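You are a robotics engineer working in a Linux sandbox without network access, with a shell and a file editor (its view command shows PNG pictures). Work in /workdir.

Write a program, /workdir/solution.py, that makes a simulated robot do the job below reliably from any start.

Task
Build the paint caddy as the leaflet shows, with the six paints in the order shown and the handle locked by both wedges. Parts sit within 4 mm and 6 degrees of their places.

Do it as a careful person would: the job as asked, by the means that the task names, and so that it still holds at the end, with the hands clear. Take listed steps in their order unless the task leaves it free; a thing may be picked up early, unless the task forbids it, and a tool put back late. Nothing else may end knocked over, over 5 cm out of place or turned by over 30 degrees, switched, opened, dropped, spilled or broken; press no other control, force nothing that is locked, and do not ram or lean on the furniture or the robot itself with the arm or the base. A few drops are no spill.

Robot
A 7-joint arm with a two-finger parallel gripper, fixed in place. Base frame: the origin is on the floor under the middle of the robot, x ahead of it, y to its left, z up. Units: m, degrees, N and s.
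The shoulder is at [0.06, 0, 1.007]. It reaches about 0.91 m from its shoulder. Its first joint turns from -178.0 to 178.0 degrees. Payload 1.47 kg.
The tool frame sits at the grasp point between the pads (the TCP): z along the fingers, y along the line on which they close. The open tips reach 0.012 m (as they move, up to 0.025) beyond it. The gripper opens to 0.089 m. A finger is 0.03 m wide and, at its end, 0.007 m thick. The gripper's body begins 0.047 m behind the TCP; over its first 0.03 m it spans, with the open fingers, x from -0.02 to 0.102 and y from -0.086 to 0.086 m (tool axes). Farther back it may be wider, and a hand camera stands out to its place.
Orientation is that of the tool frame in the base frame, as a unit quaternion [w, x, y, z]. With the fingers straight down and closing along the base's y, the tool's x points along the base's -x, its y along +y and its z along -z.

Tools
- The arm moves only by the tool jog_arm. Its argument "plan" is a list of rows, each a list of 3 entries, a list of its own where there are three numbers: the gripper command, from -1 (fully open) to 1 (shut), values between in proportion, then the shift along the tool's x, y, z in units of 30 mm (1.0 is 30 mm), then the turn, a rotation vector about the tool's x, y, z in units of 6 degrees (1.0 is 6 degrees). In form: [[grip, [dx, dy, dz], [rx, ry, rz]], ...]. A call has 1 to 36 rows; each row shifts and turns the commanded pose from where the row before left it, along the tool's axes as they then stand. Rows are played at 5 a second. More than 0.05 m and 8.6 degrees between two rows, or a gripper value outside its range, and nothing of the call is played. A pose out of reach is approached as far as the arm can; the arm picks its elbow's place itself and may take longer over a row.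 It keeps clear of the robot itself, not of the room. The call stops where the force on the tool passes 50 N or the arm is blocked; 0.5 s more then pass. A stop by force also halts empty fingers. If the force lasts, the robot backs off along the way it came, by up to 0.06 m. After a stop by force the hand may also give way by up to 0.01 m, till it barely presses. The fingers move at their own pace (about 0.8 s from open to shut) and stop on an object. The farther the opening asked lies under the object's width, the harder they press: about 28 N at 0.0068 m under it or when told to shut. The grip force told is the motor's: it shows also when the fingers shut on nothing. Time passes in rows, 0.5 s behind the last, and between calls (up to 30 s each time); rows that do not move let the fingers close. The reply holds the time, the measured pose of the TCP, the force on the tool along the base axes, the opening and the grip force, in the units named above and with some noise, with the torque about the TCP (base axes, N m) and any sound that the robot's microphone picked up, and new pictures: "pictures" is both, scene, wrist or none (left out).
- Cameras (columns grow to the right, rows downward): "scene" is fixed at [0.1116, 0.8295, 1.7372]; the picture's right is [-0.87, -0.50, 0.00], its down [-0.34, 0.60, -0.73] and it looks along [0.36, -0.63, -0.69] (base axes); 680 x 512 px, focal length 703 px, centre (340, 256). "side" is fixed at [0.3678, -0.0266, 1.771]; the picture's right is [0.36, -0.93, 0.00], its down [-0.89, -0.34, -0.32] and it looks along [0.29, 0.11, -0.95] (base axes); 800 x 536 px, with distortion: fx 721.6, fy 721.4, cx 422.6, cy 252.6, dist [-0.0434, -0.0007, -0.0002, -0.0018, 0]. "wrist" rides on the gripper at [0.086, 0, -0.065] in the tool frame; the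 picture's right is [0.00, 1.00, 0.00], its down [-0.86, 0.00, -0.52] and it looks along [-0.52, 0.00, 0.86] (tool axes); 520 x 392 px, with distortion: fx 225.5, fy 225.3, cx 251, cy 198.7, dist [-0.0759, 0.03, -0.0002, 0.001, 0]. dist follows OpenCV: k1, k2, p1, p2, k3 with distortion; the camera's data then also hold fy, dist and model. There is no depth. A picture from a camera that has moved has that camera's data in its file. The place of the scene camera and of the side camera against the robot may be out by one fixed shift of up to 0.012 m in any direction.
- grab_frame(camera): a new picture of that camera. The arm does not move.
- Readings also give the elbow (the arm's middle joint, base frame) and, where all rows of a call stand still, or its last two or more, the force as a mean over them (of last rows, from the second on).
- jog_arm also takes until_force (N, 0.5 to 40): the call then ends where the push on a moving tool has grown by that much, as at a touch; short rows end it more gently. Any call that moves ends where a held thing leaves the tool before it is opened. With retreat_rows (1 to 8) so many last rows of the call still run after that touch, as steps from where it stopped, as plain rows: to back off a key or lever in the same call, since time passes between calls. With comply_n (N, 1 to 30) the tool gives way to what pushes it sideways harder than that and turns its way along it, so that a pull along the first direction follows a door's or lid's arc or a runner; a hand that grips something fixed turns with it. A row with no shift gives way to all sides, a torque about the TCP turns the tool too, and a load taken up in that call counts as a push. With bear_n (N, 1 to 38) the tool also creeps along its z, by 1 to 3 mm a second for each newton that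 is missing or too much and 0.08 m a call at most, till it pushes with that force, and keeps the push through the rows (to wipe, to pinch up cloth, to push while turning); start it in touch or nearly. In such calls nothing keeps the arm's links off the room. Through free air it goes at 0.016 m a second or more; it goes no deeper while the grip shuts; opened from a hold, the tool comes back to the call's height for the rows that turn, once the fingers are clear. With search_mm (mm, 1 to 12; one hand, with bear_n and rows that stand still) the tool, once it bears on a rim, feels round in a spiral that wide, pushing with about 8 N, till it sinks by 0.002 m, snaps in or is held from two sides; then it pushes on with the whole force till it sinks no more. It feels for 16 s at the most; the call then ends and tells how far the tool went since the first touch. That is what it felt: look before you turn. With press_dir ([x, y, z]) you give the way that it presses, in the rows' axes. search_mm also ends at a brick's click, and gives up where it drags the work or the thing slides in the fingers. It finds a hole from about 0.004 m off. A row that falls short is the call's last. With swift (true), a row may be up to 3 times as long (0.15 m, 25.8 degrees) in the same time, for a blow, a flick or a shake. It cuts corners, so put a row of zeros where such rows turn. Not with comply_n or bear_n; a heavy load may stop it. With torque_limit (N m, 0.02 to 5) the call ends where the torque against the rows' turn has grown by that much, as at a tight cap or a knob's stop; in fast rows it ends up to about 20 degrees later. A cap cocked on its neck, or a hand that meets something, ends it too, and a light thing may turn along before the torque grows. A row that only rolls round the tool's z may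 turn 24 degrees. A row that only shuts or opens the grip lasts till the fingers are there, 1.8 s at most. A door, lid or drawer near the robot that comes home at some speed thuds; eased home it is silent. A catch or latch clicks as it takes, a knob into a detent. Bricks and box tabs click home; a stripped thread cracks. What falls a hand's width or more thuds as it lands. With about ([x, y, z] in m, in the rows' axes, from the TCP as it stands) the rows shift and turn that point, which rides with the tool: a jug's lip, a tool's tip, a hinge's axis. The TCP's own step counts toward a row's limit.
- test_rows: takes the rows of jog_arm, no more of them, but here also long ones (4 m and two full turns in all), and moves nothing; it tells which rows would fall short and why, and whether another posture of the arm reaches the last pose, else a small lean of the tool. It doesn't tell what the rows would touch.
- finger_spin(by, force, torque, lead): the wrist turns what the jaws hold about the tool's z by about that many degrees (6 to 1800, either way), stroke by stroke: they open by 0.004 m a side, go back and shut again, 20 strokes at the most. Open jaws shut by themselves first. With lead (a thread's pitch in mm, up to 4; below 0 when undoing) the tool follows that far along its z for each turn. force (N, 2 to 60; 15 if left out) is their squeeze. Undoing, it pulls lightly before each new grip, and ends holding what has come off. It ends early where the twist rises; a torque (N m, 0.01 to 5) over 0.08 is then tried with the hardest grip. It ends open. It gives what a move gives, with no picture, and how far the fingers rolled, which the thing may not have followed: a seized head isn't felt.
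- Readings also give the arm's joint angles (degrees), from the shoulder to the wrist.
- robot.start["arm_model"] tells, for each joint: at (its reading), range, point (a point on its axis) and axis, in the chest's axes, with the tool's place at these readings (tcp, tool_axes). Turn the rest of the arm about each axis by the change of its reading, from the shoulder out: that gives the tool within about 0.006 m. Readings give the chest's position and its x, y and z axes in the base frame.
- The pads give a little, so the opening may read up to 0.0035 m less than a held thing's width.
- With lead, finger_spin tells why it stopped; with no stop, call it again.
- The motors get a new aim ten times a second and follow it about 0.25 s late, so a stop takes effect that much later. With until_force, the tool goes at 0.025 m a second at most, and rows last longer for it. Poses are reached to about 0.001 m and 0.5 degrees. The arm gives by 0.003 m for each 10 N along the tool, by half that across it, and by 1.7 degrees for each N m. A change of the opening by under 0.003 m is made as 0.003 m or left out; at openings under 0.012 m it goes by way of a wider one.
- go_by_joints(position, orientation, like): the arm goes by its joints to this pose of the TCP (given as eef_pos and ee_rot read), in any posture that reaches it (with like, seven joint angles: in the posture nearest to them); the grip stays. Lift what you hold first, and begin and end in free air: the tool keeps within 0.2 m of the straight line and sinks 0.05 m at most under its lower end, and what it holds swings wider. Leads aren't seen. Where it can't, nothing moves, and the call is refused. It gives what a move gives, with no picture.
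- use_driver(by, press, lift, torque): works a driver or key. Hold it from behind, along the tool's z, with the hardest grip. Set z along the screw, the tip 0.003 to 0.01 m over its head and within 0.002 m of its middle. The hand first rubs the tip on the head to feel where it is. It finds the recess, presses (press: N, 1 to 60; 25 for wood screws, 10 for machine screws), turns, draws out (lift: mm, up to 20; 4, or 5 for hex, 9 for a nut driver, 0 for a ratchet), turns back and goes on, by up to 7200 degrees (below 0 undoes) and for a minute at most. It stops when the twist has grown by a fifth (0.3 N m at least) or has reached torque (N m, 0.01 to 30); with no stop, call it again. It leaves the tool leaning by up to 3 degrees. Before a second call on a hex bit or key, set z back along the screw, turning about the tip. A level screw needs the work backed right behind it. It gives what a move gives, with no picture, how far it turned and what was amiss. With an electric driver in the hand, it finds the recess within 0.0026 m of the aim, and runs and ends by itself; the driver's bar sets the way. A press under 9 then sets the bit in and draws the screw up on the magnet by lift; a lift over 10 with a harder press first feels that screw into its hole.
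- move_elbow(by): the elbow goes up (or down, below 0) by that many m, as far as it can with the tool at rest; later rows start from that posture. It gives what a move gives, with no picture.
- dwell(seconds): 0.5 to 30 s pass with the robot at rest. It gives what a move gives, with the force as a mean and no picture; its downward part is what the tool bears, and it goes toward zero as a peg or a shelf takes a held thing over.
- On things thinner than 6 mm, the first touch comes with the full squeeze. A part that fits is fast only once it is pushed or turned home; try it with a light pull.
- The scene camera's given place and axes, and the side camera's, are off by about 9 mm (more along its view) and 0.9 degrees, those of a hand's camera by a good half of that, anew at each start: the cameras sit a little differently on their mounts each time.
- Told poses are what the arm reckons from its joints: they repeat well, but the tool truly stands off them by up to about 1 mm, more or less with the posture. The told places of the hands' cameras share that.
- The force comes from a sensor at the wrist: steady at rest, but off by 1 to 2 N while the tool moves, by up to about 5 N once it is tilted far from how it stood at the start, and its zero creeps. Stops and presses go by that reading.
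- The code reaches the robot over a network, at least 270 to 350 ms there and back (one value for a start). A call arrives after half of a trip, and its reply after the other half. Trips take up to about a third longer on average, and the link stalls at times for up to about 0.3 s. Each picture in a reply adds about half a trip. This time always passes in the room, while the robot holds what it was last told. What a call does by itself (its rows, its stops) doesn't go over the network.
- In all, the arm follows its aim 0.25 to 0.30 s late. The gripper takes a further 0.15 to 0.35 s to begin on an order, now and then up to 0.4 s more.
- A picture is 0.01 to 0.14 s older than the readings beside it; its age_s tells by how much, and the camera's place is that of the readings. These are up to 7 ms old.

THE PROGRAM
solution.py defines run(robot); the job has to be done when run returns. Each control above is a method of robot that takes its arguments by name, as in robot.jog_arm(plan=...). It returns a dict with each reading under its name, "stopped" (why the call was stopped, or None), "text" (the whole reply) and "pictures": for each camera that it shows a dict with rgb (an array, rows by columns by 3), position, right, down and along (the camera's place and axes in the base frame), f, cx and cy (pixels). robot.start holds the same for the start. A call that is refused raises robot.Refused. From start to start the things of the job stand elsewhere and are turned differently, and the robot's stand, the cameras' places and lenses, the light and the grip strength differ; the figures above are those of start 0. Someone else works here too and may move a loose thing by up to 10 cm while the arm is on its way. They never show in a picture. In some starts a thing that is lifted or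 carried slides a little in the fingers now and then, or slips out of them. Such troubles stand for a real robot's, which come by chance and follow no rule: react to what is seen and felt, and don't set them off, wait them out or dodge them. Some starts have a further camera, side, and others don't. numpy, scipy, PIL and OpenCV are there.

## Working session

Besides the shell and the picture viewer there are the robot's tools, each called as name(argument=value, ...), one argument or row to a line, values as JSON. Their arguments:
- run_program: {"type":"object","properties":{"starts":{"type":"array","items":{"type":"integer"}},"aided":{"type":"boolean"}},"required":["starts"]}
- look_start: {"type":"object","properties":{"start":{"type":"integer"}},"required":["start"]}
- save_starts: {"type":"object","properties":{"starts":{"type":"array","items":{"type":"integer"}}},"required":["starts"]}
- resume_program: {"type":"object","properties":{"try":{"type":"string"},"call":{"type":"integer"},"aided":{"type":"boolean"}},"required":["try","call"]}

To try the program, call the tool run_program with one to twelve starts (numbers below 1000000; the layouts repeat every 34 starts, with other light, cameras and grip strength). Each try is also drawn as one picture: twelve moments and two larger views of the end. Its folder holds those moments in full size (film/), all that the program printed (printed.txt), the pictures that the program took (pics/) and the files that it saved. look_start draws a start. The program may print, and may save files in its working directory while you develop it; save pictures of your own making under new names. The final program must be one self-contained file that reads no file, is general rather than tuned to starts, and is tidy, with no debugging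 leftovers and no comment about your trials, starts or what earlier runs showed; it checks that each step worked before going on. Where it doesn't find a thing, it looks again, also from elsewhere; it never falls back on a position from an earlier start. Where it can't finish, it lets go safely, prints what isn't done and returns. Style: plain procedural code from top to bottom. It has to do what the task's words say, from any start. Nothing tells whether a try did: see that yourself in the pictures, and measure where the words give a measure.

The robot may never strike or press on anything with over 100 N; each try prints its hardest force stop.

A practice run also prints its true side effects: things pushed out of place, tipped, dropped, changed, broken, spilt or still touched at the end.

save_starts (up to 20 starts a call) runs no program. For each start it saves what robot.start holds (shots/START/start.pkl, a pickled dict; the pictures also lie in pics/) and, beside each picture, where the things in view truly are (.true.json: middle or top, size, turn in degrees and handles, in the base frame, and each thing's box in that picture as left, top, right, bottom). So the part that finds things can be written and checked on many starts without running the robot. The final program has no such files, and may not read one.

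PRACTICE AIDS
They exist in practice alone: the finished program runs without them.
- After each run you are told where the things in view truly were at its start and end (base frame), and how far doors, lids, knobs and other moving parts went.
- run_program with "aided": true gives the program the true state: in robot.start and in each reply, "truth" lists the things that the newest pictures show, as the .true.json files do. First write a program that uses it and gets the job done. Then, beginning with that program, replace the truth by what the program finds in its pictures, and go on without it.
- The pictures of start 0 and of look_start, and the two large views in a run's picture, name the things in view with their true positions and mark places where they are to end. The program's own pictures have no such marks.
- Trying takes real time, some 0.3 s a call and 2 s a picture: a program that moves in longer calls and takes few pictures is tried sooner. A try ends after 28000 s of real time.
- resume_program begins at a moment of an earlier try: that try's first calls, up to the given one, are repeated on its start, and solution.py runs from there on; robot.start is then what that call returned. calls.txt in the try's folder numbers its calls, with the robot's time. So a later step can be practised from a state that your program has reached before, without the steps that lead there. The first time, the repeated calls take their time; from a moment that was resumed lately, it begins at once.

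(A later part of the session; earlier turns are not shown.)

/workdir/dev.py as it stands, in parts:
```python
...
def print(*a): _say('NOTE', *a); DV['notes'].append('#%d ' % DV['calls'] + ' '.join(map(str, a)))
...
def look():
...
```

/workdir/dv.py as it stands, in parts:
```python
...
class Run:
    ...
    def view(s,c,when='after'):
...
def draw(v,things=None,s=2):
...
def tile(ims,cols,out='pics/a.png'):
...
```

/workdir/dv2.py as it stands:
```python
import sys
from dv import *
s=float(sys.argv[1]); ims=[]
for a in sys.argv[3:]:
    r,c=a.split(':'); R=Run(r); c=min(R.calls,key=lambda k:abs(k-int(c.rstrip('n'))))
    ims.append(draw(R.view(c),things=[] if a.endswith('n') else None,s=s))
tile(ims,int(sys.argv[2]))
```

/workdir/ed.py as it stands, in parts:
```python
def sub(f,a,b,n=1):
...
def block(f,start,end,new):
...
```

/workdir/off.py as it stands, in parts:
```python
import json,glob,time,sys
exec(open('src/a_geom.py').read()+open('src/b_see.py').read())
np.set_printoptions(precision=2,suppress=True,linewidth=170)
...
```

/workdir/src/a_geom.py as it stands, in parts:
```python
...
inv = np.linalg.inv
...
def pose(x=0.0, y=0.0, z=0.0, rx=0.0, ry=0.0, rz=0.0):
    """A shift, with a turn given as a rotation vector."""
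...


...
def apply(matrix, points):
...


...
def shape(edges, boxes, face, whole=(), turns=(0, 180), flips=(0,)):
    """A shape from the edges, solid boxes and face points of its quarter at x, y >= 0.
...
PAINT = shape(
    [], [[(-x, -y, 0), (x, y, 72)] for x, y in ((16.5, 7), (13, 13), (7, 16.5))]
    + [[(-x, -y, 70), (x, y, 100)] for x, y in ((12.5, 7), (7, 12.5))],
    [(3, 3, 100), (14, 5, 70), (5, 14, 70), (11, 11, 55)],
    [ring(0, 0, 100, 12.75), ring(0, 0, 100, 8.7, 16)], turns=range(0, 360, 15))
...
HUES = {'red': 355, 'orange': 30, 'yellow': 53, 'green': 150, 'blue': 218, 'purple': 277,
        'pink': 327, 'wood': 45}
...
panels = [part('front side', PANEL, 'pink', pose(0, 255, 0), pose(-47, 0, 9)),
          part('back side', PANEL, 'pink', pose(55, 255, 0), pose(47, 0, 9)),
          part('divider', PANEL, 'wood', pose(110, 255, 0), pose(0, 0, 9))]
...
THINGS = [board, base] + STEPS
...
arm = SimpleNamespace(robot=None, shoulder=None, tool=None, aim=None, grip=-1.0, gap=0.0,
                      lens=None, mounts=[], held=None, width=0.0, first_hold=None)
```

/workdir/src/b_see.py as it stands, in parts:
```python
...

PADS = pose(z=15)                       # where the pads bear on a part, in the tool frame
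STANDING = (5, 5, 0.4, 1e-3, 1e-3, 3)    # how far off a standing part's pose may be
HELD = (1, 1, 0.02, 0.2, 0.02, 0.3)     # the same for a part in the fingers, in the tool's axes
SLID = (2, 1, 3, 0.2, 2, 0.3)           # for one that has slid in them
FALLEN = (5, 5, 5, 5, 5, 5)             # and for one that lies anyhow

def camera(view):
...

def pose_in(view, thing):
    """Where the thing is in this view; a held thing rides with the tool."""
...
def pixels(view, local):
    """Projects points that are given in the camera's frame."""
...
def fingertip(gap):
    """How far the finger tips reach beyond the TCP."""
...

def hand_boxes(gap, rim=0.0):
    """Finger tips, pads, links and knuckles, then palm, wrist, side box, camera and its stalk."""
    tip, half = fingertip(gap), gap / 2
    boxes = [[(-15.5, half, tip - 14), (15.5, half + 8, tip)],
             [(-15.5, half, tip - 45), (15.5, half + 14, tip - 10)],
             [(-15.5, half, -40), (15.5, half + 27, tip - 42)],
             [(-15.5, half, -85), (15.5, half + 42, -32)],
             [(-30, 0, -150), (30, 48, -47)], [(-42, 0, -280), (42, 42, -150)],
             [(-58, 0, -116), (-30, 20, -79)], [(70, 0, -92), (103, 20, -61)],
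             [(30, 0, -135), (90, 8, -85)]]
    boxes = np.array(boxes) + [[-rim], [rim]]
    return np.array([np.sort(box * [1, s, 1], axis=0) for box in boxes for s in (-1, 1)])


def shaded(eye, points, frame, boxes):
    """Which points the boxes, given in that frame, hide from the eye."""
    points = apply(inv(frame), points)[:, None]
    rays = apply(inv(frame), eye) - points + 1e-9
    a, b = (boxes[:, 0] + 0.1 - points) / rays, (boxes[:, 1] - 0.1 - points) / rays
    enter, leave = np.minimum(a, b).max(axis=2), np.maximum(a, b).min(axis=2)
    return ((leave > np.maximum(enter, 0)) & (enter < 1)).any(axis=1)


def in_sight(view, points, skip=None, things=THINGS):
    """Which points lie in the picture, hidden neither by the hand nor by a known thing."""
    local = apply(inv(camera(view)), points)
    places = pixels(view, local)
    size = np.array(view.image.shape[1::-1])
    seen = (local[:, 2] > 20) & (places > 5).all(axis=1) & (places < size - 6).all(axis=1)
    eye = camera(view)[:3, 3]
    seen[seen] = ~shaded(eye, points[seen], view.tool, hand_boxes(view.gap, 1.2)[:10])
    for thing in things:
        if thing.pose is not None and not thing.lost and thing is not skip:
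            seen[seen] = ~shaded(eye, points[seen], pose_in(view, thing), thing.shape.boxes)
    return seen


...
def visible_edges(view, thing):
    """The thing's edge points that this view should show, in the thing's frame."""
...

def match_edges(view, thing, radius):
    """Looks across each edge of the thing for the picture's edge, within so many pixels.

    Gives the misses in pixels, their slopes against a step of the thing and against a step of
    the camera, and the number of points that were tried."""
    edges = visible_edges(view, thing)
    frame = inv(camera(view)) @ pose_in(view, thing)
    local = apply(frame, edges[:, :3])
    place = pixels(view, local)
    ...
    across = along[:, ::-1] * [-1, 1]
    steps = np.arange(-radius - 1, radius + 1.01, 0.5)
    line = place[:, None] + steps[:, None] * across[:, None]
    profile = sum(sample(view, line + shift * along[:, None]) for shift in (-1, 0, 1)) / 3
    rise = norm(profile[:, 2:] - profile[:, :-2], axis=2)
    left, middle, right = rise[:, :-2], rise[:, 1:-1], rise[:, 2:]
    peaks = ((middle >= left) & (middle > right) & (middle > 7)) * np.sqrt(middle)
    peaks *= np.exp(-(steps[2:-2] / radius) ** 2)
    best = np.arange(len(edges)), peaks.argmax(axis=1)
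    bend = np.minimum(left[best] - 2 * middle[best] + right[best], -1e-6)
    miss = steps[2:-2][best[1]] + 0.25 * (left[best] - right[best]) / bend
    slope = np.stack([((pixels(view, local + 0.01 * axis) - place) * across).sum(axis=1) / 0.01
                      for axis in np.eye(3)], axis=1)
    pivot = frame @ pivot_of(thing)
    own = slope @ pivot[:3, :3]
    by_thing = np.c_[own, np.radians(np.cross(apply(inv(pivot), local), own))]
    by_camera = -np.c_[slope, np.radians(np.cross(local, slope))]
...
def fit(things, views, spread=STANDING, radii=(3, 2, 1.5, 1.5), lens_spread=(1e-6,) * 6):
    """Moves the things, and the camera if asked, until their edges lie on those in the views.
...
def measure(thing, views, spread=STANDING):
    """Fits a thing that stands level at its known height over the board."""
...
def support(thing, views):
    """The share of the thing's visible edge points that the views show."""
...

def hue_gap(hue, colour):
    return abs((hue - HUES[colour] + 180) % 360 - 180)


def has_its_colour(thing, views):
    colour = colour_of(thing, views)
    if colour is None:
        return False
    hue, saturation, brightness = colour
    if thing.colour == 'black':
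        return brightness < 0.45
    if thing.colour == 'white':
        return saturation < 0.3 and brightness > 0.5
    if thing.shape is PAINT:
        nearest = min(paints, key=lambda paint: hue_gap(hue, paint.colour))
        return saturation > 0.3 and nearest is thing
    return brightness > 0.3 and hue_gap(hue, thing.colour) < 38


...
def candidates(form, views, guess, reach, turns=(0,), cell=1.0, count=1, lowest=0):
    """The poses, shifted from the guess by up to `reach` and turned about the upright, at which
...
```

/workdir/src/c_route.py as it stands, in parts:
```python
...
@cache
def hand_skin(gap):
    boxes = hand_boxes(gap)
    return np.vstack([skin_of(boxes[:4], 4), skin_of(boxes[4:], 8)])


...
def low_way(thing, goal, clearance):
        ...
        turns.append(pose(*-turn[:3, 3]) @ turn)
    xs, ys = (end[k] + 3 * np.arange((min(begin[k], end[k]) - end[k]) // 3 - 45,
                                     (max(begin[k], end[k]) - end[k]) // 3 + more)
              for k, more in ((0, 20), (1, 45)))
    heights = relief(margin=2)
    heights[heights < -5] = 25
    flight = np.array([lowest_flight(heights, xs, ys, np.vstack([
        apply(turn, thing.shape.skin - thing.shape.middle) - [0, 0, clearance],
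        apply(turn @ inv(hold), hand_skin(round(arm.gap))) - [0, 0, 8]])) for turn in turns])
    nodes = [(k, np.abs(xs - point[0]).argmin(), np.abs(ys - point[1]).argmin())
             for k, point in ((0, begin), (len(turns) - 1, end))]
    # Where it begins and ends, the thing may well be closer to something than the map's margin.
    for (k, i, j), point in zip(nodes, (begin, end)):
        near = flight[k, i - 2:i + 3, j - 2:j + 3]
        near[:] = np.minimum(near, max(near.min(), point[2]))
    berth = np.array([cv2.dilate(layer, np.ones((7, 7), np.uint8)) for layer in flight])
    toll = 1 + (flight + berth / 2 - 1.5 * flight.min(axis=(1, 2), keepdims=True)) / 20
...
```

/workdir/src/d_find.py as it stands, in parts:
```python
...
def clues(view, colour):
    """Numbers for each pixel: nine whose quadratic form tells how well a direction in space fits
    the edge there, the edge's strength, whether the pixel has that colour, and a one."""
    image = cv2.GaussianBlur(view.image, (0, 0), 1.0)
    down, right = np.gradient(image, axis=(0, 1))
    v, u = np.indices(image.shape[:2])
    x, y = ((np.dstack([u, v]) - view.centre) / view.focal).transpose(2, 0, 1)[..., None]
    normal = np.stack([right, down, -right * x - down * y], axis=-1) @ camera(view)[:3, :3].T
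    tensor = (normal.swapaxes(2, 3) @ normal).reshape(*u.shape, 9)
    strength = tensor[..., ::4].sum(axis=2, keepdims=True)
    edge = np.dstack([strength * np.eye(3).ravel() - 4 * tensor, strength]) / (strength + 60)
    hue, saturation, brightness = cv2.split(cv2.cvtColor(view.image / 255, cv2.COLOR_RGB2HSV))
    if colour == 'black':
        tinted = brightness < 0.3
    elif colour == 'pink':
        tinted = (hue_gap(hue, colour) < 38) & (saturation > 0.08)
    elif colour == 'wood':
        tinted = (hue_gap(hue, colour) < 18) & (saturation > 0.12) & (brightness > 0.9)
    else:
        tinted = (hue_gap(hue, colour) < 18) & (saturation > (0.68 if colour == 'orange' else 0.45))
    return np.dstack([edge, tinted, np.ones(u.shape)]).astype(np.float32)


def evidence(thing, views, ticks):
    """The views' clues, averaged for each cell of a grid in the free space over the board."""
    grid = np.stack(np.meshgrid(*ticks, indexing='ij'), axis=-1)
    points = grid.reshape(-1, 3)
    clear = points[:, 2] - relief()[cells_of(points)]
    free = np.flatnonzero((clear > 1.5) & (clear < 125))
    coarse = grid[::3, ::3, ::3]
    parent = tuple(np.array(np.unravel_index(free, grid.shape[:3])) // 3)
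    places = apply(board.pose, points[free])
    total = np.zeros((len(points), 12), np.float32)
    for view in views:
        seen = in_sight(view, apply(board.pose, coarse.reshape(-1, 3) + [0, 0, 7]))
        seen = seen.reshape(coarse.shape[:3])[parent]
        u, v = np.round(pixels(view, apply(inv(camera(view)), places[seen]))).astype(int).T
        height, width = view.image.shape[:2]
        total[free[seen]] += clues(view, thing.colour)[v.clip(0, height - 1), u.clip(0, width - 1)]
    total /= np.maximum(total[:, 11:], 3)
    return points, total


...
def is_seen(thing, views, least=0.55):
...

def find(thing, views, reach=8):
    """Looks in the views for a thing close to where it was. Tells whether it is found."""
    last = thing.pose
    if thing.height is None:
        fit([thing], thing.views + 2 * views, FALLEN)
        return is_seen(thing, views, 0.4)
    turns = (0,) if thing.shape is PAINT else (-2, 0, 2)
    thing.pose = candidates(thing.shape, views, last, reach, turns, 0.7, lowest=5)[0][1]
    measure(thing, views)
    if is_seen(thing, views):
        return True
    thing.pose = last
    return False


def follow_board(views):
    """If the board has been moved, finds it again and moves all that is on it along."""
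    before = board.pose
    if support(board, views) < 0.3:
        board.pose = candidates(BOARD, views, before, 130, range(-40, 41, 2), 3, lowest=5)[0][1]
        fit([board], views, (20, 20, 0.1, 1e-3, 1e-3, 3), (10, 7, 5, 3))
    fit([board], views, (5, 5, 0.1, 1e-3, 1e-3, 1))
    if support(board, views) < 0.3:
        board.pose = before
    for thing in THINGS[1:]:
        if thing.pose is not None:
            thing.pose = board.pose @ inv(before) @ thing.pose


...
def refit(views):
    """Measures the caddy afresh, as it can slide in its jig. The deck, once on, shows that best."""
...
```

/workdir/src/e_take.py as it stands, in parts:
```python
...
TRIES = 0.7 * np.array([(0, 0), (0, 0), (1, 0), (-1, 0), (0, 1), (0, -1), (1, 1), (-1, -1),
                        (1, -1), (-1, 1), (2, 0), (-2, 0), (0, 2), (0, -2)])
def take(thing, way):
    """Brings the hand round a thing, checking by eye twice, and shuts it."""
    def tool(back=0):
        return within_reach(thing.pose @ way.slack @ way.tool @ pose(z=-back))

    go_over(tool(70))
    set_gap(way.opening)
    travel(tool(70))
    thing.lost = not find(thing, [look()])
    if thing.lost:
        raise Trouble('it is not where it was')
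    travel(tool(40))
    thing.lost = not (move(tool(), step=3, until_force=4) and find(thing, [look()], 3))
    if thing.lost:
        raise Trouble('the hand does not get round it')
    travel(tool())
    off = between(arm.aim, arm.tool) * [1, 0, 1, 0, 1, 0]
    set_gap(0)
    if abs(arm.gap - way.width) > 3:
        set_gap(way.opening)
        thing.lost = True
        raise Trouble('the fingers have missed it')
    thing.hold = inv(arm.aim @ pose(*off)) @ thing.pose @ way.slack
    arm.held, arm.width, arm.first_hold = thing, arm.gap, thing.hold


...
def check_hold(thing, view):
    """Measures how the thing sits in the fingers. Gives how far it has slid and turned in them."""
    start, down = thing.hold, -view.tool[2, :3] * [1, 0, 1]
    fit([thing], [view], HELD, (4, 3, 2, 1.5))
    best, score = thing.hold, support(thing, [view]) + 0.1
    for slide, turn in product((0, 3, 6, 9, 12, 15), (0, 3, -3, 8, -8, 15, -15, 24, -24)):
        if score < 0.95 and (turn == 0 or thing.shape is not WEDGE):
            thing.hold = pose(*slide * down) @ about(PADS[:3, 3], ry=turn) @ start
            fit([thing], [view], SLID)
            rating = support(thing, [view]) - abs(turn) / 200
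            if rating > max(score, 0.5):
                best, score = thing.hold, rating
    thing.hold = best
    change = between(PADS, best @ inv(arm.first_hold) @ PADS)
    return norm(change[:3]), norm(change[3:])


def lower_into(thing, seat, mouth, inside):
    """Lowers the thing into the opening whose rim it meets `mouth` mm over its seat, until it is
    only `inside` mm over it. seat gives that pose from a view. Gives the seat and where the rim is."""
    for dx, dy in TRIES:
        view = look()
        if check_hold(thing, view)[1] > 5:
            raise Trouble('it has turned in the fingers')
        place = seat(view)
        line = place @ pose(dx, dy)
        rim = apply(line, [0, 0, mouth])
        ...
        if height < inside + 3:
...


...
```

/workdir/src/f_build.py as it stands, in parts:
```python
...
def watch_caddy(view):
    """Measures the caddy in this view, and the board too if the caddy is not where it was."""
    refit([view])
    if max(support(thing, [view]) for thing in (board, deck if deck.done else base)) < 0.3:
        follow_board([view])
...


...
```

```bash
cd /workdir && awk '/===== front side/,/===== deck/' runs/019_start0/log.txt | cut -c1-190 | grep -v "move ok"; python dv2.py 1.6 2 019_start0:58 019_start0:60 019_start0:76 019_start0:355
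```

```text
#21 t50 ===== front side
#21 t50 --- step
#21 t50   TAKE front side tool [  0.     0.    44.   127.28 127.28   0.  ] w 6 26 slack 0.0 att [ 0.   -0.   89.97]
#25 t63   fit front side [-0.31  0.01  0.11  0.   -0.    0.1 ] sup 0.96 [-44.57 254.88  -0.16   0.     0.02   0.03]
#28 t70   fit front side [-0.39 -0.51  0.11  0.   -0.    0.01] sup 0.82 [-44.26 255.07  -0.17   0.     0.02   0.05]
#30 t72   shut 5.9 27.5 [0.1, 0.0, -0.1]
#30 t72   ROUTE 0s 48 [-44 256  31   0] [-77 222  19   0] [-89 186  19   0] [-89 150  19   0] [-89 114  19   0] [-89  78  19   0] [-86  42  19   0] [-77   6  27   0] [-47   0  79   0]
#33 t91    HELD truth-est [-1.37  1.04 -0.44] yaw -90.0 tilt 0 est [-0.01  0.11 -0.06]
#33 t91   hold [-0.33  0.02 -0.    0.07 -0.   -0.1 ] sup 1.00 slid 0.3 turned 0.1 
#33 t91   fit base [ 0.43  0.17 -0.04  0.    0.    0.  ] sup 0.90 board 0.94
#35 t94    HELD truth-est [-0.45  0.33 -0.04] yaw -90.0 tilt 0 est [-0.01  0.17  0.04]
#35 t94   hold [-0.02  0.   -0.    0.   -0.    0.01] sup 1.00 slid 0.3 turned 0.1 
#35 t94   fit base [-0.12 -0.12 -0.01  0.    0.    0.01] sup 0.92 board 0.97
#39 t105   move STOP [-46.44   0.1    8.95   0.4    0.14   0.05] err [-0.21  0.67 -0.05  0.14  0.4  -0.05] F [0.4, 0.0, 0.4] [0.03, 0.05, 0.01]
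#43 t111    truth caddy side [-46.16  -0.65  33.79] -90.0 0
#43 t111   fit base [ 0.16 -0.17  0.19  0.    0.   -0.04] sup 0.92 board 0.89
#43 t111   fit front side [ 0.31 -0.28 -0.21  0.02 -0.24 -0.26] sup 0.86 [-46.29  -0.04   8.6    0.02  -0.24  -0.17]
#43 t111 --- step
#43 t111 ===== back side
#43 t111 --- step
#43 t111   TAKE back side tool [  0.     0.    44.   127.28 127.28   0.  ] w 6 26 slack 0.0 att [-0.   -0.   90.03]
#49 t124   fit back side [-0.23 -0.25  0.08 -0.   -0.    0.1 ] sup 0.90 [  9.94 254.86  -0.1   -0.    -0.     0.12]
#52 t130   fit back side [ 0.05 -0.05  0.22  0.    0.   -0.08] sup 0.81 [  9.99 256.91   0.03  -0.    -0.     0.04]
#54 t133   shut 5.9 27.3 [0.0, 0.0, -0.3]
#54 t133   ROUTE 0s 67 [ 10 257  31   0] [-37 210  31   0] [-85 177  19   0] [-88 129  19   0] [-88  81  19   0] [-85  33  19   0] [-58   9  78  30] [-10   3  79  30] [38 -3 78 30] [47  0 78
#58 t160    HELD truth-est [-2.61  0.62  1.05] yaw -60.0 tilt 0 est [ 0.28  0.16 29.8 ]
#58 t160   hold [ 0.84  0.03 -0.81 -0.01 -1.25 -0.02] sup 0.85 slid 1.2 turned 1.3 
#58 t160   fit base [-0.05  0.05  0.42 -0.   -0.    0.06] sup 0.87 board 1.00
#60 t164    HELD truth-est [-3.36  0.57  1.83] yaw -90.0 tilt 1 est [-0.19  0.02  0.3 ]
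#60 t164   hold [ 0.51 -0.09 -1.01 -0.03 -1.49  0.09] sup 0.98 slid 2.3 turned 2.7 SLID
#60 t164   fit base [-0.08 -0.09  0.28  0.   -0.    0.01] sup 0.90 board 0.89
#62 t168   move STOP [46.96  0.71 60.34 -0.39 -0.05  0.18] err [ 0.99 -0.07  0.03 -0.04 -0.39 -0.18] F [0.3, 0.3, -0.2] [0.06, 0.04, -0.01]
#64 t171    HELD truth-est [-3.94  0.92  2.05] yaw -90.0 tilt 1 est [0.04 0.16 0.06]
#64 t171   hold [-0.42 -0.01 -0.   -0.03  0.   -0.01] sup 0.93 slid 2.0 turned 2.7 SLID
#64 t171   fit base [ 0.22 -0.33  0.31  0.   -0.   -0.22] sup 0.91 board 0.98
#66 t174   move STOP [47.46  0.64 60.8  -0.06 -0.23 -0.09] err [ 0.69  0.29  0.03 -0.24 -0.07  0.07] F [0.3, 0.9, -0.1] [0.01, 0.04, 0.0]
#68 t177    HELD truth-est [-3.33  0.41  2.67] yaw -90.0 tilt 1 est [-0.04 -0.25 -0.16]
#68 t177   hold [ 0.24  0.02  0.   -0.01 -0.   -0.03] sup 0.88 slid 2.2 turned 2.7 SLID
#68 t177   fit base [-0.14  0.02  0.24  0.   -0.    0.03] sup 0.91 board 1.00
#70 t181   move STOP [47.78  0.46 60.68 -0.31 -0.16 -0.25] err [ 0.68 -0.05  0.03 -0.17 -0.31  0.25] F [0.1, 0.5, 0.0] [0.04, 0.04, -0.01]
#72 t183    HELD truth-est [-4.04  0.49  2.94] yaw -90.0 tilt 1 est [ 0.17  0.02 -0.23]
#72 t183   hold [-0.45  0.01  0.    0.    0.   -0.03] sup 0.89 slid 1.9 turned 2.7 SLID
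#72 t183   fit base [ 0.31 -0.22  0.49  0.   -0.    0.03] sup 0.91 board 0.82
#74 t187   move STOP [46.41  0.79 60.72  0.1  -0.09  0.24] err [ 0.72  0.05  0.01 -0.08  0.1  -0.24] F [0.2, 0.5, 0.0] [0.0, 0.03, 0.0]
#76 t189    HELD truth-est [-3.31  0.94  3.15] yaw -90.0 tilt 1 est [ 0.16 -0.03  0.26]
#76 t189   hold [-0.28 -0.01  0.   -0.01 -0.    0.03] sup 0.95 slid 1.9 turned 2.7 SLID
#76 t189   fit base [-0.18  0.05  0.41  0.   -0.   -0.05] sup 0.93 board 0.93
#80 t200   move STOP [47.43  1.43 11.38 -0.14 -0.02  0.17] err [ 1.53  0.42  0.02 -0.01 -0.14 -0.17] F [0.1, 1.3, 0.6] [-0.06, 0.02, -0.01]
#84 t206    truth caddy side [47.59 -1.89 33.39] -90.0 0
#84 t206   fit base [-0.03 -0.5   0.33  0.   -0.    0.2 ] sup 0.90 board 0.95
#84 t206   fit back side [-0.44 -0.87  0.83 -0.13 -0.08  0.23] sup 0.97 [47.03  0.9   9.5  -0.13 -0.08  0.2 ]
#84 t206 --- step
#84 t206 ===== divider
#84 t206 --- step
#84 t206   TAKE divider tool [  -0.    -25.93   56.21 -119.27 -119.27  -15.7 ] w 6 28.4 slack -4.0 att [15.02 -3.88 90.62]
#90 t217   fit divider [ 0.    0.31  0.18 -0.    0.   -0.05] sup 0.95 [ 64.83 255.72  -0.15  -0.     0.    -0.04]
#93 t225   fit divider [ 0.27  0.01  0.33 -0.    0.   -0.12] sup 0.79 [ 65.09 255.73  -0.01  -0.     0.    -0.16]
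#95 t228   shut 5.9 27.9 [0.8, -0.3, -0.3]
#96 t231   PUT divider [-15.49 251.23  -0.33  -0.     0.    -0.04] att [15.05  0.02 90.04]
#96 t231   ROUTE 0s 15 [ 65 253  31   0] [ 58 254  31   0] [ 52 254  31   0] [ 46 254  31   0] [ 40 254  31   0] [ 34 254  28   0] [ 28 254  31   0] [ 22 254  31   0] [ 16 254  31   0] [ 10 
#98 t241   move STOP [-15.47 251.66  -0.12  -0.1   -0.03   0.08] err [ 0.5   0.04  0.17  0.   -0.1  -0.13] F [0.1, 0.0, 0.2] [0.07, 0.0, 0.0]
#100 t245 --- step
#100 t245   TAKE divider tool [  0.   -23.    44.   127.28 127.28   0.  ] w 6 26 slack 0.0 att [ 0.01  0.01 90.04]
#106 t255    truth caddy divider [-15.02 251.53  24.43] -90.0 0
#106 t255   fit divider [-0.01  0.51  0.17 -0.   -0.    0.01] sup 0.99 [-15.5  251.74  -0.17  -0.     0.    -0.03]
#109 t262   fit divider [0.27 0.68 0.2  0.   0.   0.04] sup 0.95 [-15.23 249.62  -0.13  -0.     0.     0.01]
#111 t266   shut 5.9 26.8 [0.1, -0.1, -0.2]
#111 t266   ROUTE 0s 55 [-15 249  19   0] [-51 213  31   0] [-87 177  19   0] [-87 141  19   0] [-87 105  19   0] [-84  69  19   0] [-84  33  19   0] [-69   9  78  30] [-33   3  78  30] [ 0 
#114 t287    HELD truth-est [ 1.22  0.04 -0.2 ] yaw -60.0 tilt 0 est [-0.15  0.12 30.05]
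#114 t287   hold [ 0.62  0.09  0.    0.04  0.   -0.05] sup 0.98 slid 0.6 turned 0.1 
#114 t287   fit base [-0.31  0.08  0.32 -0.   -0.    0.01] sup 0.86 board 0.95
#116 t291    HELD truth-est [0.92 0.98 0.12] yaw -90.0 tilt 1 est [0.19 0.15 0.23]
#116 t291   hold [ 0.38 -0.09 -0.    0.04  0.    0.01] sup 1.00 slid 1.0 turned 0.1 
#116 t291   fit base [ 0.49  0.76 -0.28  0.    0.   -0.31] sup 0.57 board 1.00
#120 t303   move STOP [ 0.63 -0.01  9.21 -0.24  0.06 -0.07] err [ 0.17  0.65  0.05  0.06 -0.24  0.07] F [0.0, 0.1, 0.4] [-0.04, 0.04, 0.0]
#124 t309    truth caddy divider [ 1.44  0.68 34.07] -90.0 0
#124 t309   fit base [ 0.04  0.94  0.26 -0.    0.   -0.09] sup 0.82 board 0.94
#124 t309   fit divider [ 0.07 -0.48  0.46  0.14 -0.27 -0.11] sup 0.95 [ 0.66 -1.43  9.21  0.14 -0.27 -0.09]
#124 t309 --- step
#124 t309 ===== deck
```

View /workdir/pics/a.png

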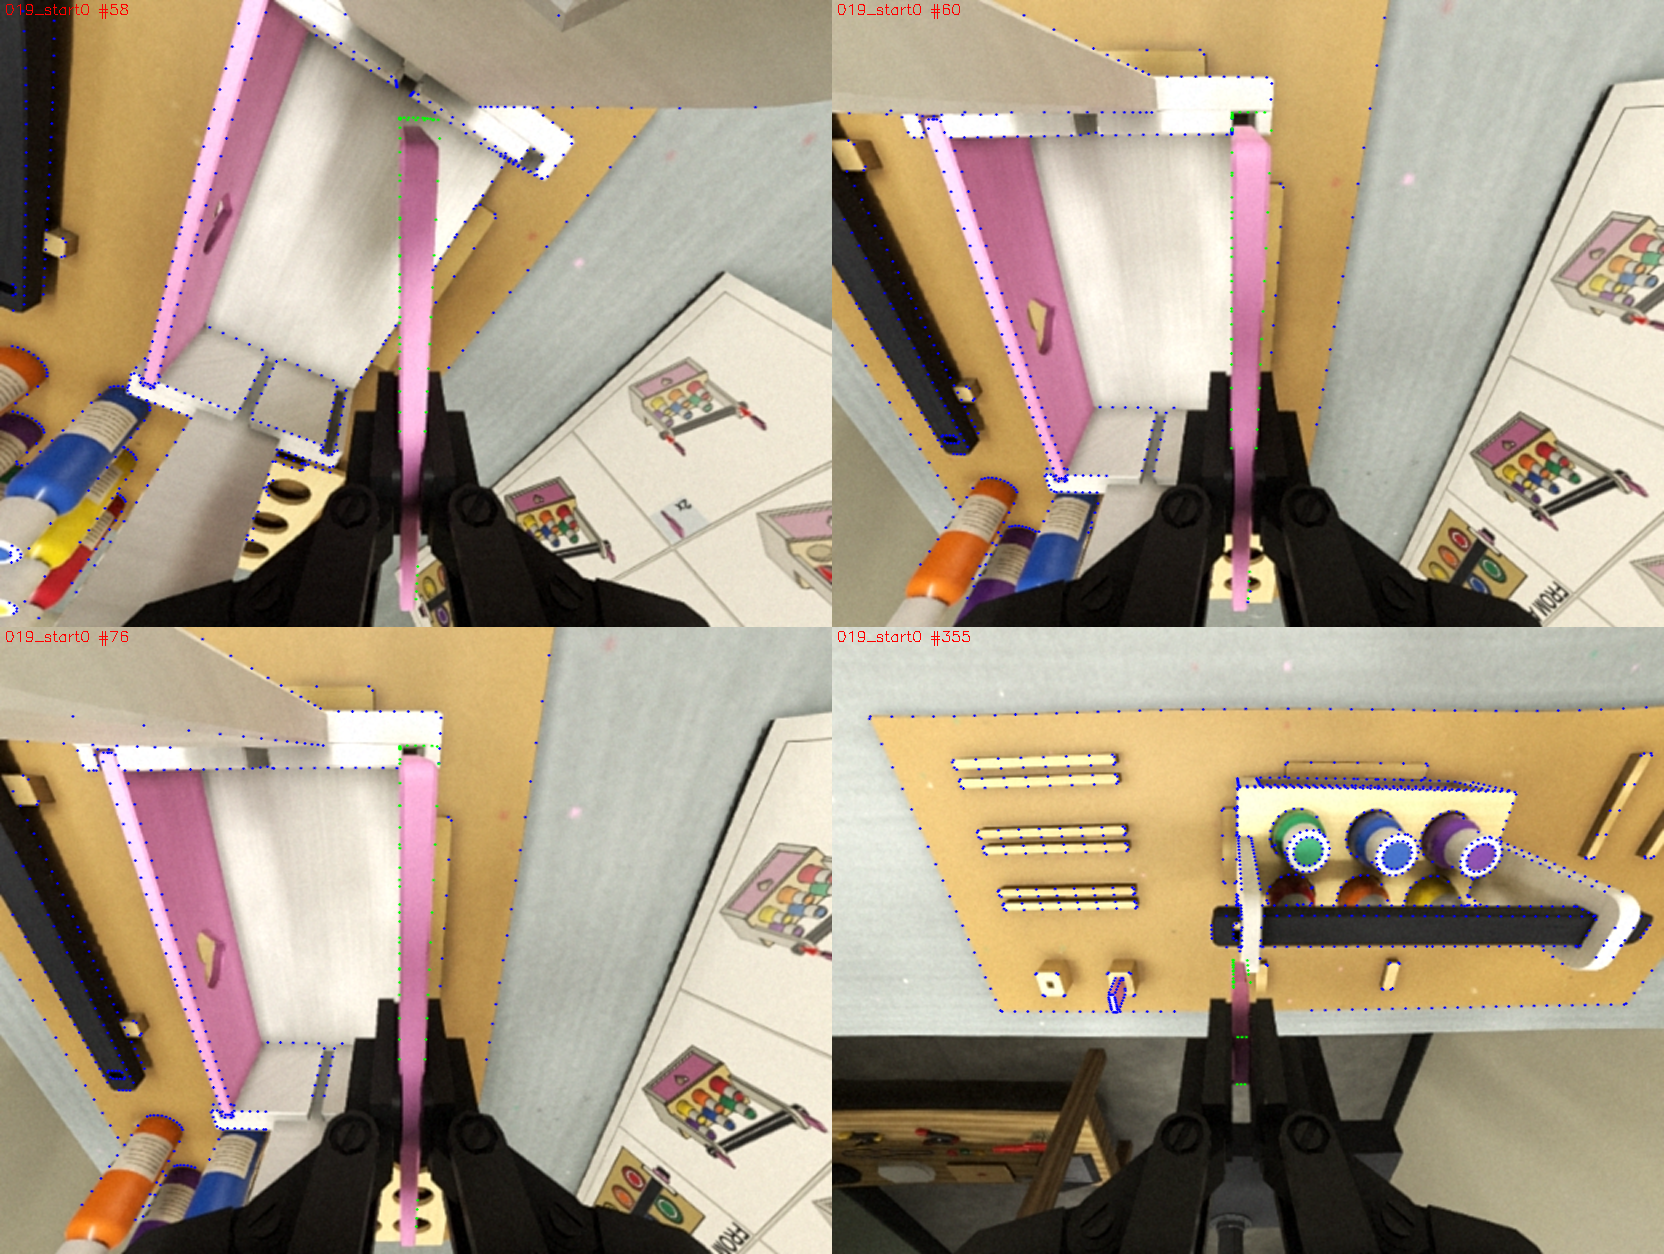

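```bash
cd /workdir && cat > /tmp/e.py <<'E'
from ed import *
block('b_see.py','def hand_boxes','def shaded','''def hand_boxes(gap, rim=0.0):
    """Finger tips, pads, links and knuckles, then palm, wrist, side box, camera and its stalk."""
    tip, half = fingertip(gap), gap / 2
    steps = ((8, tip - 14, tip), (14, tip - 45, tip - 9), (18, -40, tip - 39), (27, -45, tip - 47),
             (39, -70, -30), (np.interp(gap, [25, 89], [53, 44]), -85, -35))
    boxes = [[(-15.5, half, back), (15.5, half + out, front)] for out, back, front in steps]
    boxes += [[(-30, 0, -150), (30, 50, -47)], [(-42, 0, -280), (42, 42, -150)],
              [(-58, 0, -116), (-30, 20, -79)], [(70, 0, -92), (103, 20, -61)],
              [(30, 0, -135), (90, 8, -85)]]
    boxes = np.array(boxes) + [[-rim], [rim]]
    return np.array([np.sort(box * [1, s, 1], axis=0) for box in boxes for s in (-1, 1)])


''')
sub('b_see.py',"hand_boxes(view.gap, 1.2)[:10]","hand_boxes(view.gap, 1.2)[:14]")
sub('b_see.py',"HELD = (1, 1, 0.02, 0.2, 0.02, 0.3)     # the same","HELD = (0.5, 0.5, 0.02, 0.2, 0.02, 0.3)  # the same")
sub('b_see.py',"SLID = (2, 1, 3, 0.2, 2, 0.3)           # for","SLID = (0.3, 0.5, 2, 0.2, 2, 0.3)        # for")
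sub('b_see.py',"PADS = pose(z=15)                       #","PADS = pose(z=15)                        #")
sub('b_see.py',"FALLEN = (5, 5, 5, 5, 5, 5)             #","FALLEN = (5, 5, 5, 5, 5, 5)              #")
sub('b_see.py','''def match_edges(view''','''def hue_gap(hue, colour):
    return abs((hue - HUES[colour] + 180) % 360 - 180)


def tinted(image, colour):
    """Which pixels have that colour."""
    hue, saturation, brightness = cv2.split(cv2.cvtColor(image / 255, cv2.COLOR_RGB2HSV))
    if colour == 'black':
        return brightness < 0.35
    if colour == 'pink':
        return (hue_gap(hue, colour) < 38) & (saturation > 0.08)
    if colour == 'wood':
        return (hue_gap(hue, colour) < 18) & (saturation > 0.12) & (brightness > 0.9)
    return (hue_gap(hue, colour) < 18) & (saturation > (0.68 if colour == 'orange' else 0.45))


def match_edges(view''')
sub('b_see.py','''def hue_gap(hue, colour):
    return abs((hue - HUES[colour] + 180) % 360 - 180)


def has_its''','def has_its')
sub('b_see.py','''    best = np.arange(len(edges)), peaks''','''    if thing.colour in ('pink', 'black'):
        peaks *= maximum_filter1d(tinted(profile, thing.colour), 9)[:, 2:-2]
    best = np.arange(len(edges)), peaks''')
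block('d_find.py',"    hue, saturation, brightness = cv2.split","\n\ndef evidence","    return np.dstack([edge, tinted(view.image, colour), np.ones(u.shape)]).astype(np.float32)\n")
block('d_find.py',"def find(thing","def follow_board",'''def find(thing, views):
    """Looks in the views for a thing close to where it was. Tells whether it is found."""
    last = thing.pose
    if thing.height is None:
        fit([thing], thing.views + 2 * views, FALLEN)
        return is_seen(thing, views, 0.4)
    measure(thing, views)
    near, score = thing.pose, support(thing, views)
    turns = (0,) if thing.shape is PAINT else (-2, 0, 2)
    thing.pose = candidates(thing.shape, views, last, 8, turns, 0.7, lowest=5)[0][1]
    measure(thing, views)
    if support(thing, views) < score + 0.15:
        thing.pose = near
    return is_seen(thing, views)


''')
sub('e_take.py',"find(thing, [look()], 3))","find(thing, [look()]))")
sub('e_take.py','''    start, down = thing.hold, -view.tool[2, :3] * [1, 0, 1]
    fit([thing], [view], HELD, (4, 3, 2, 1.5))''','''    down = -view.tool[2, :3] * [1, 0, 1]
    fit([thing], [view], HELD)''')
sub('e_take.py',"ry=turn) @ start","ry=turn) @ arm.first_hold")
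sub('c_route.py','''def hand_skin(gap):
    boxes = hand_boxes(gap)
''','''def hand_skin(gap, rim=0.0):
    boxes = hand_boxes(gap, rim)
''')
sub('c_route.py',"hand_skin(round(arm.gap))) - [0, 0, 8]","hand_skin(round(arm.gap), 3)) - [0, 0, 5]")
sub('f_build.py','''    refit([view])
    if max(support''','''    if arm.held is not deck:    # which hides it
        refit([view])
    if max(support''')
sub('e_take.py','''    for dx, dy in TRIES:
        view''','''    for dx, dy in TRIES[:, ::-1] if thing is deck else TRIES:
        view''')
E
PYTHONPATH=. python /tmp/e.py && python t4.py 016_start1 015_start2 | grep -v paint
cat > t7.py <<'E'
from dv import *
import sys
# support of pink/black things with and without the tint filter
for r in sys.argv[1:]:
    R=Run(r); out={}
    for c in R.calls[10::3]:
        v=R.view(c)
        for t in panels[:2]+wedges+[handle]:
            if t.pose is None or t.lost or len(visible_edges(v,t))<15: continue
            a=support(t,[v]); k=t.colour; t.colour='x'; b=support(t,[v]); t.colour=k
            if b>0.6: out.setdefault(t.name[-4:]+('H' if t.hold is not None else ''),[]).append(a/b)
    print(r,{k:np.percentile(v,[0,10,50]).round(2).tolist() for k,v in out.items()})
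E
python t7.py 016_start1 016_start15 016_start12 016_start5 016_start6 016_start13 015_start17 015_start27 015_start4 016_start7 016_start9 016_start18
```

```text
016_start1 [647.13  60.44 748.53]
front side 0.1s 48 -45,255,31,0 -74,225,19,0 -89,198,19,0 -98,168,19,0 -98,138,19,0 -98,108,19,0 -98,78,19,0 -92,48,19,0 -86,18,19,0 -59,0,79,0 -47,0,79,0
back side 0.1s 67 10,255,31,0 -31,228,31,0 -73,189,19,0 -97,147,19,0 -97,105,19,0 -97,63,19,0 -85,21,19,0 -55,9,78,30 -13,3,79,30 29,-3,77,30 47,0,77,30
divider not ready 553 1.071115493774414
    [  -0.    -25.93   56.21 -119.27 -119.27  -15.7 ] -4.0 [-14.77 250.25  -0.38  -0.     0.01  -0.07] 1.3326945304870605
divider 0.1s 55 -15,250,19,0 -48,213,31,0 -84,177,19,0 -96,141,19,0 -96,105,19,0 -90,69,19,0 -84,33,19,0 -72,9,78,30 -36,6,78,30 0,0,78,30 0,0,78,30
deck 0.1s 45 33,-255,29,0 12,-231,29,0 0,-201,187,0 0,-171,193,0 0,-141,193,0 0,-111,193,0 0,-81,193,0 0,-51,193,0 0,-21,193,0 0,0,193,0
handle 0.1s 52 -140,0,29,0 -138,-29,29,0 -129,-59,29,0 -108,-89,26,0 -90,-119,19,0 -90,-149,19,0 -90,-179,19,0 -78,-209,19,0 -63,-230,19,0 -33,-230,19,0 -3,-230,151,0 0,-231,151,0
left wedge 0.1s 34 -135,290,45,0 -135,273,45,0 -117,255,19,0 -99,237,19,0 -84,222,19,0 -72,204,19,0 -72,186,19,0 -63,168,19,0 -45,150,71,0 -33,132,130,0 -15,114,181,0 0,99,191,0 0,99,191,0
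right wedge 0.1s 84 -135,215,45,0 -141,165,19,0 -141,111,19,0 -141,57,29,0 -141,3,19,0 -141,-51,19,0 -141,-105,19,0 -120,-153,19,0 -66,-150,19,0 -12,-105,181,0 0,-99,191,0
015_start2 [695.95 -40.01 748.44]
front side 0.1s 45 -45,255,31,0 -74,225,19,0 -89,198,19,0 -95,168,19,0 -95,138,19,0 -95,108,19,0 -95,78,19,0 -89,48,19,0 -71,18,27,0 -47,0,79,0
back side not ready 928 1.5385236740112305
    [  -0.     -0.93   56.21 -119.27 -119.27  -15.7 ] 0.0 [-15.36 249.96   0.    -0.     0.01   0.03] 1.7931764125823975
back side 0.1s 63 -15,250,19,0 -52,207,31,0 -94,165,19,0 -94,123,19,0 -94,81,19,0 -85,39,19,0 -73,9,78,30 -31,3,78,30 11,-3,79,30 47,0,77,30
divider not ready 464 0.8464157581329346
    [  -0.    -25.93   62.21 -119.27 -119.27  -15.7 ] -8.0 [-15.36 249.96   0.    -0.     0.01   0.03] 1.0863091945648193
divider 0.1s 55 -15,250,19,0 -48,213,31,0 -84,177,19,0 -96,141,19,0 -96,105,19,0 -90,69,19,0 -84,33,19,0 -72,9,78,30 -36,6,78,30 0,0,78,30 0,0,78,30
deck 0.1s 45 33,-255,29,0 18,-225,29,0 6,-204,29,0 0,-174,193,0 0,-144,193,0 0,-114,193,0 0,-84,193,0 0,-54,193,0 0,-24,193,0 0,0,193,0
handle 0.1s 51 -140,0,29,-180 -141,29,29,-180 -132,59,29,-180 -102,89,29,-180 -102,119,19,-180 -87,146,19,180 -81,176,19,180 -81,206,19,180 -60,224,31,180 -30,224,31,180 0,230,151,180 0,230,151,180
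left wedge 0.1s 36 -135,290,45,0 -129,267,45,0 -105,243,19,0 -84,222,19,0 -72,198,19,0 -69,174,19,0 -63,150,19,0 -39,126,102,0 -15,102,181,0 0,99,191,0
right wedge 0.1s 66 -135,215,45,0 -135,177,19,0 -135,135,19,0 -135,93,19,0 -135,51,19,0 -123,9,19,0 -123,-33,19,0 -96,-75,48,0 -54,-102,61,0 -12,-102,181,0 0,-99,191,0
016_start1 {'side': [0.0, 0.86, 1.0], 'edge': [0.71, 0.82, 0.94], 'sideH': [1.0, 1.0, 1.0], 'ndle': [0.92, 1.0, 1.0], 'ndleH': [1.0, 1.0, 1.0], 'edgeH': [0.57, 0.57, 0.57]}
016_start15 {'side': [0.88, 0.95, 1.0], 'edge': [0.7, 0.72, 0.84], 'ndle': [0.98, 1.0, 1.0], 'sideH': [1.0, 1.0, 1.0], 'ndleH': [0.86, 0.89, 1.0]}
016_start12 {'side': [1.0, 1.0, 1.0], 'edge': [0.75, 0.83, 0.91], 'sideH': [1.0, 1.0, 1.0], 'ndle': [1.0, 1.0, 1.0], 'ndleH': [1.0, 1.0, 1.0], 'edgeH': [0.61, 0.61, 0.61]}
016_start5 {'side': [1.0, 1.0, 1.0], 'edge': [0.87, 0.88, 0.94], 'ndle': [0.98, 1.0, 1.0], 'sideH': [1.0, 1.0, 1.0], 'ndleH': [1.0, 1.0, 1.0]}
016_start6 {'side': [0.91, 0.98, 1.0], 'edge': [0.85, 0.88, 0.94], 'sideH': [1.0, 1.0, 1.0], 'ndle': [0.99, 0.99, 1.0], 'ndleH': [1.0, 1.0, 1.0], 'edgeH': [0.76, 0.76, 0.78]}
016_start13 {'side': [1.0, 1.0, 1.0], 'sideH': [1.0, 1.0, 1.0], 'ndle': [1.0, 1.0, 1.0], 'edge': [0.81, 0.82, 0.86]}
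015_start17 {'side': [1.0, 1.0, 1.0], 'edge': [0.92, 0.94, 0.95], 'sideH': [1.0, 1.0, 1.0], 'ndle': [0.93, 1.0, 1.0], 'ndleH': [1.0, 1.0, 1.0]}
015_start27 {'side': [1.0, 1.0, 1.0], 'edge': [0.91, 0.92, 0.95], 'sideH': [1.0, 1.0, 1.0], 'ndle': [1.0, 1.0, 1.0]}
015_start4 {'side': [0.99, 0.99, 1.0], 'edge': [0.97, 0.97, 0.98], 'ndle': [1.0, 1.0, 1.0], 'sideH': [1.0, 1.0, 1.0]}
016_start7 {'side': [1.0, 1.0, 1.0], 'edge': [0.92, 0.92, 0.97], 'sideH': [1.0, 1.0, 1.0], 'ndle': [0.95, 0.95, 1.0], 'ndleH': [1.0, 1.0, 1.0]}
016_start9 {'side': [1.0, 1.0, 1.0], 'edge': [0.9, 0.91, 0.94], 'sideH': [0.96, 0.97, 1.0], 'ndle': [1.0, 1.0, 1.0]}
016_start18 {'side': [0.58, 0.78, 1.0], 'edge': [0.91, 0.92, 0.97], 'ndle': [0.93, 0.96, 1.0], 'sideH': [1.0, 1.0, 1.0], 'ndleH': [1.0, 1.0, 1.0], 'edgeH': [0.76, 0.77, 0.8]}
```

```bash
cd /workdir && grep -n "SPOT\|SETTLED\|PUT\|TAKE\|NOTE" runs/019_start0/log.txt | tail -32 | cut -c1-200 | uniq -f3 | head -24; cat > crop.py <<'E'
from dv import *
import sys
# crop.py name scale half cols run:call ...
name,s,h,cols=sys.argv[1],float(sys.argv[2]),int(sys.argv[3]),int(sys.argv[4]); ims=[]; RR={}
for a in sys.argv[5:]:
    r,c=a.split(':'); R=RR.get(r) or RR.setdefault(r,Run(r)); c=min(R.calls,key=lambda k:abs(k-int(c.rstrip('n'))))
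    v=R.view(c); t=[t for t in THINGS if t.name.startswith(name)][0]; t.lost=False
    u=pixels(v,apply(inv(camera(v))@pose_in(v,t),t.shape.middle)); im=draw(v,things=[] if a.endswith('n') else [t],s=s)
    im=cv2.copyMakeBorder(im,h,h,h,h,0); x,y=np.clip((u*s).astype(int),0,np.array(im.shape[1::-1])-2*h); im=im[y:y+2*h,x:x+2*h].copy(); cv2.putText(im,v.name,(4,14),0,0.5,(255,0,0)); ims.append(im)
tile(ims,cols)
E
python crop.py left 5 200 4 019_start0:347 019_start0:350 019_start0:357 019_start0:357n 019_start0:603 019_start0:607 019_start0:611 019_start0:613
```

```text
305:#295 t773   TAKE handle tool [   0.    -25.     18.    127.28 -127.28   -0.  ] w 18 36 slack 0.0 att [  0.    -0.   -89.99]
333:#321 t846   TAKE handle tool [   0.     25.     19.    127.28 -127.28   -0.  ] w 18 36 slack 0.0 att [  0.09  -0.01 -90.87]
358:#343 t886   TAKE left wedge tool [  0.    0.   64.5 180.    0.    0. ] w 6 24 slack 0.0 att [ 0.    0.   -0.19]
484:#412 t1020 NOTE left wedge: it does not go in
486:#412 t1020   PUT left wedge [-138.82  288.1     1.86   -0.     -0.      0.52] att [ 0.2  -2.63 -0.11]
502:#424 t1060   TAKE left wedge tool [  0.    0.   64.5 180.    0.    0. ] w 6 24 slack 0.0 att [0.01 0.01 0.02]
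627:#495 t1206 NOTE left wedge: it does not go in
629:#495 t1206   PUT left wedge [-137.82  287.94    1.86   -0.     -0.      0.41] att [ 0.24 -2.06 -0.21]
716:#553 t1329 NOTE left wedge: it does not go in
718:#553 t1329   PUT left wedge [-137.82  287.94    1.86   -0.     -0.      0.41] att [ 0.31 -2.06 -0.16]
776:#592 t1403   TAKE left wedge tool [  0.    0.   64.5 180.    0.    0. ] w 6 24 slack 0.0 att [0.01 0.01 0.06]
779:#598 t1412 NOTE left wedge: it is not where it was
785:#613 t1439   SPOT left wedge True 5s sup 0.90
786:#613 t1439   SETTLED mid [-166.04  287.84   22.15] rot [   0.36 -121.65    1.54] slant 122 height None
788:#613 t1439 NOTE left wedge: there is no way to stand it up
821:#613 t1439 NOTE Stopped: the left wedge could not be put in
```

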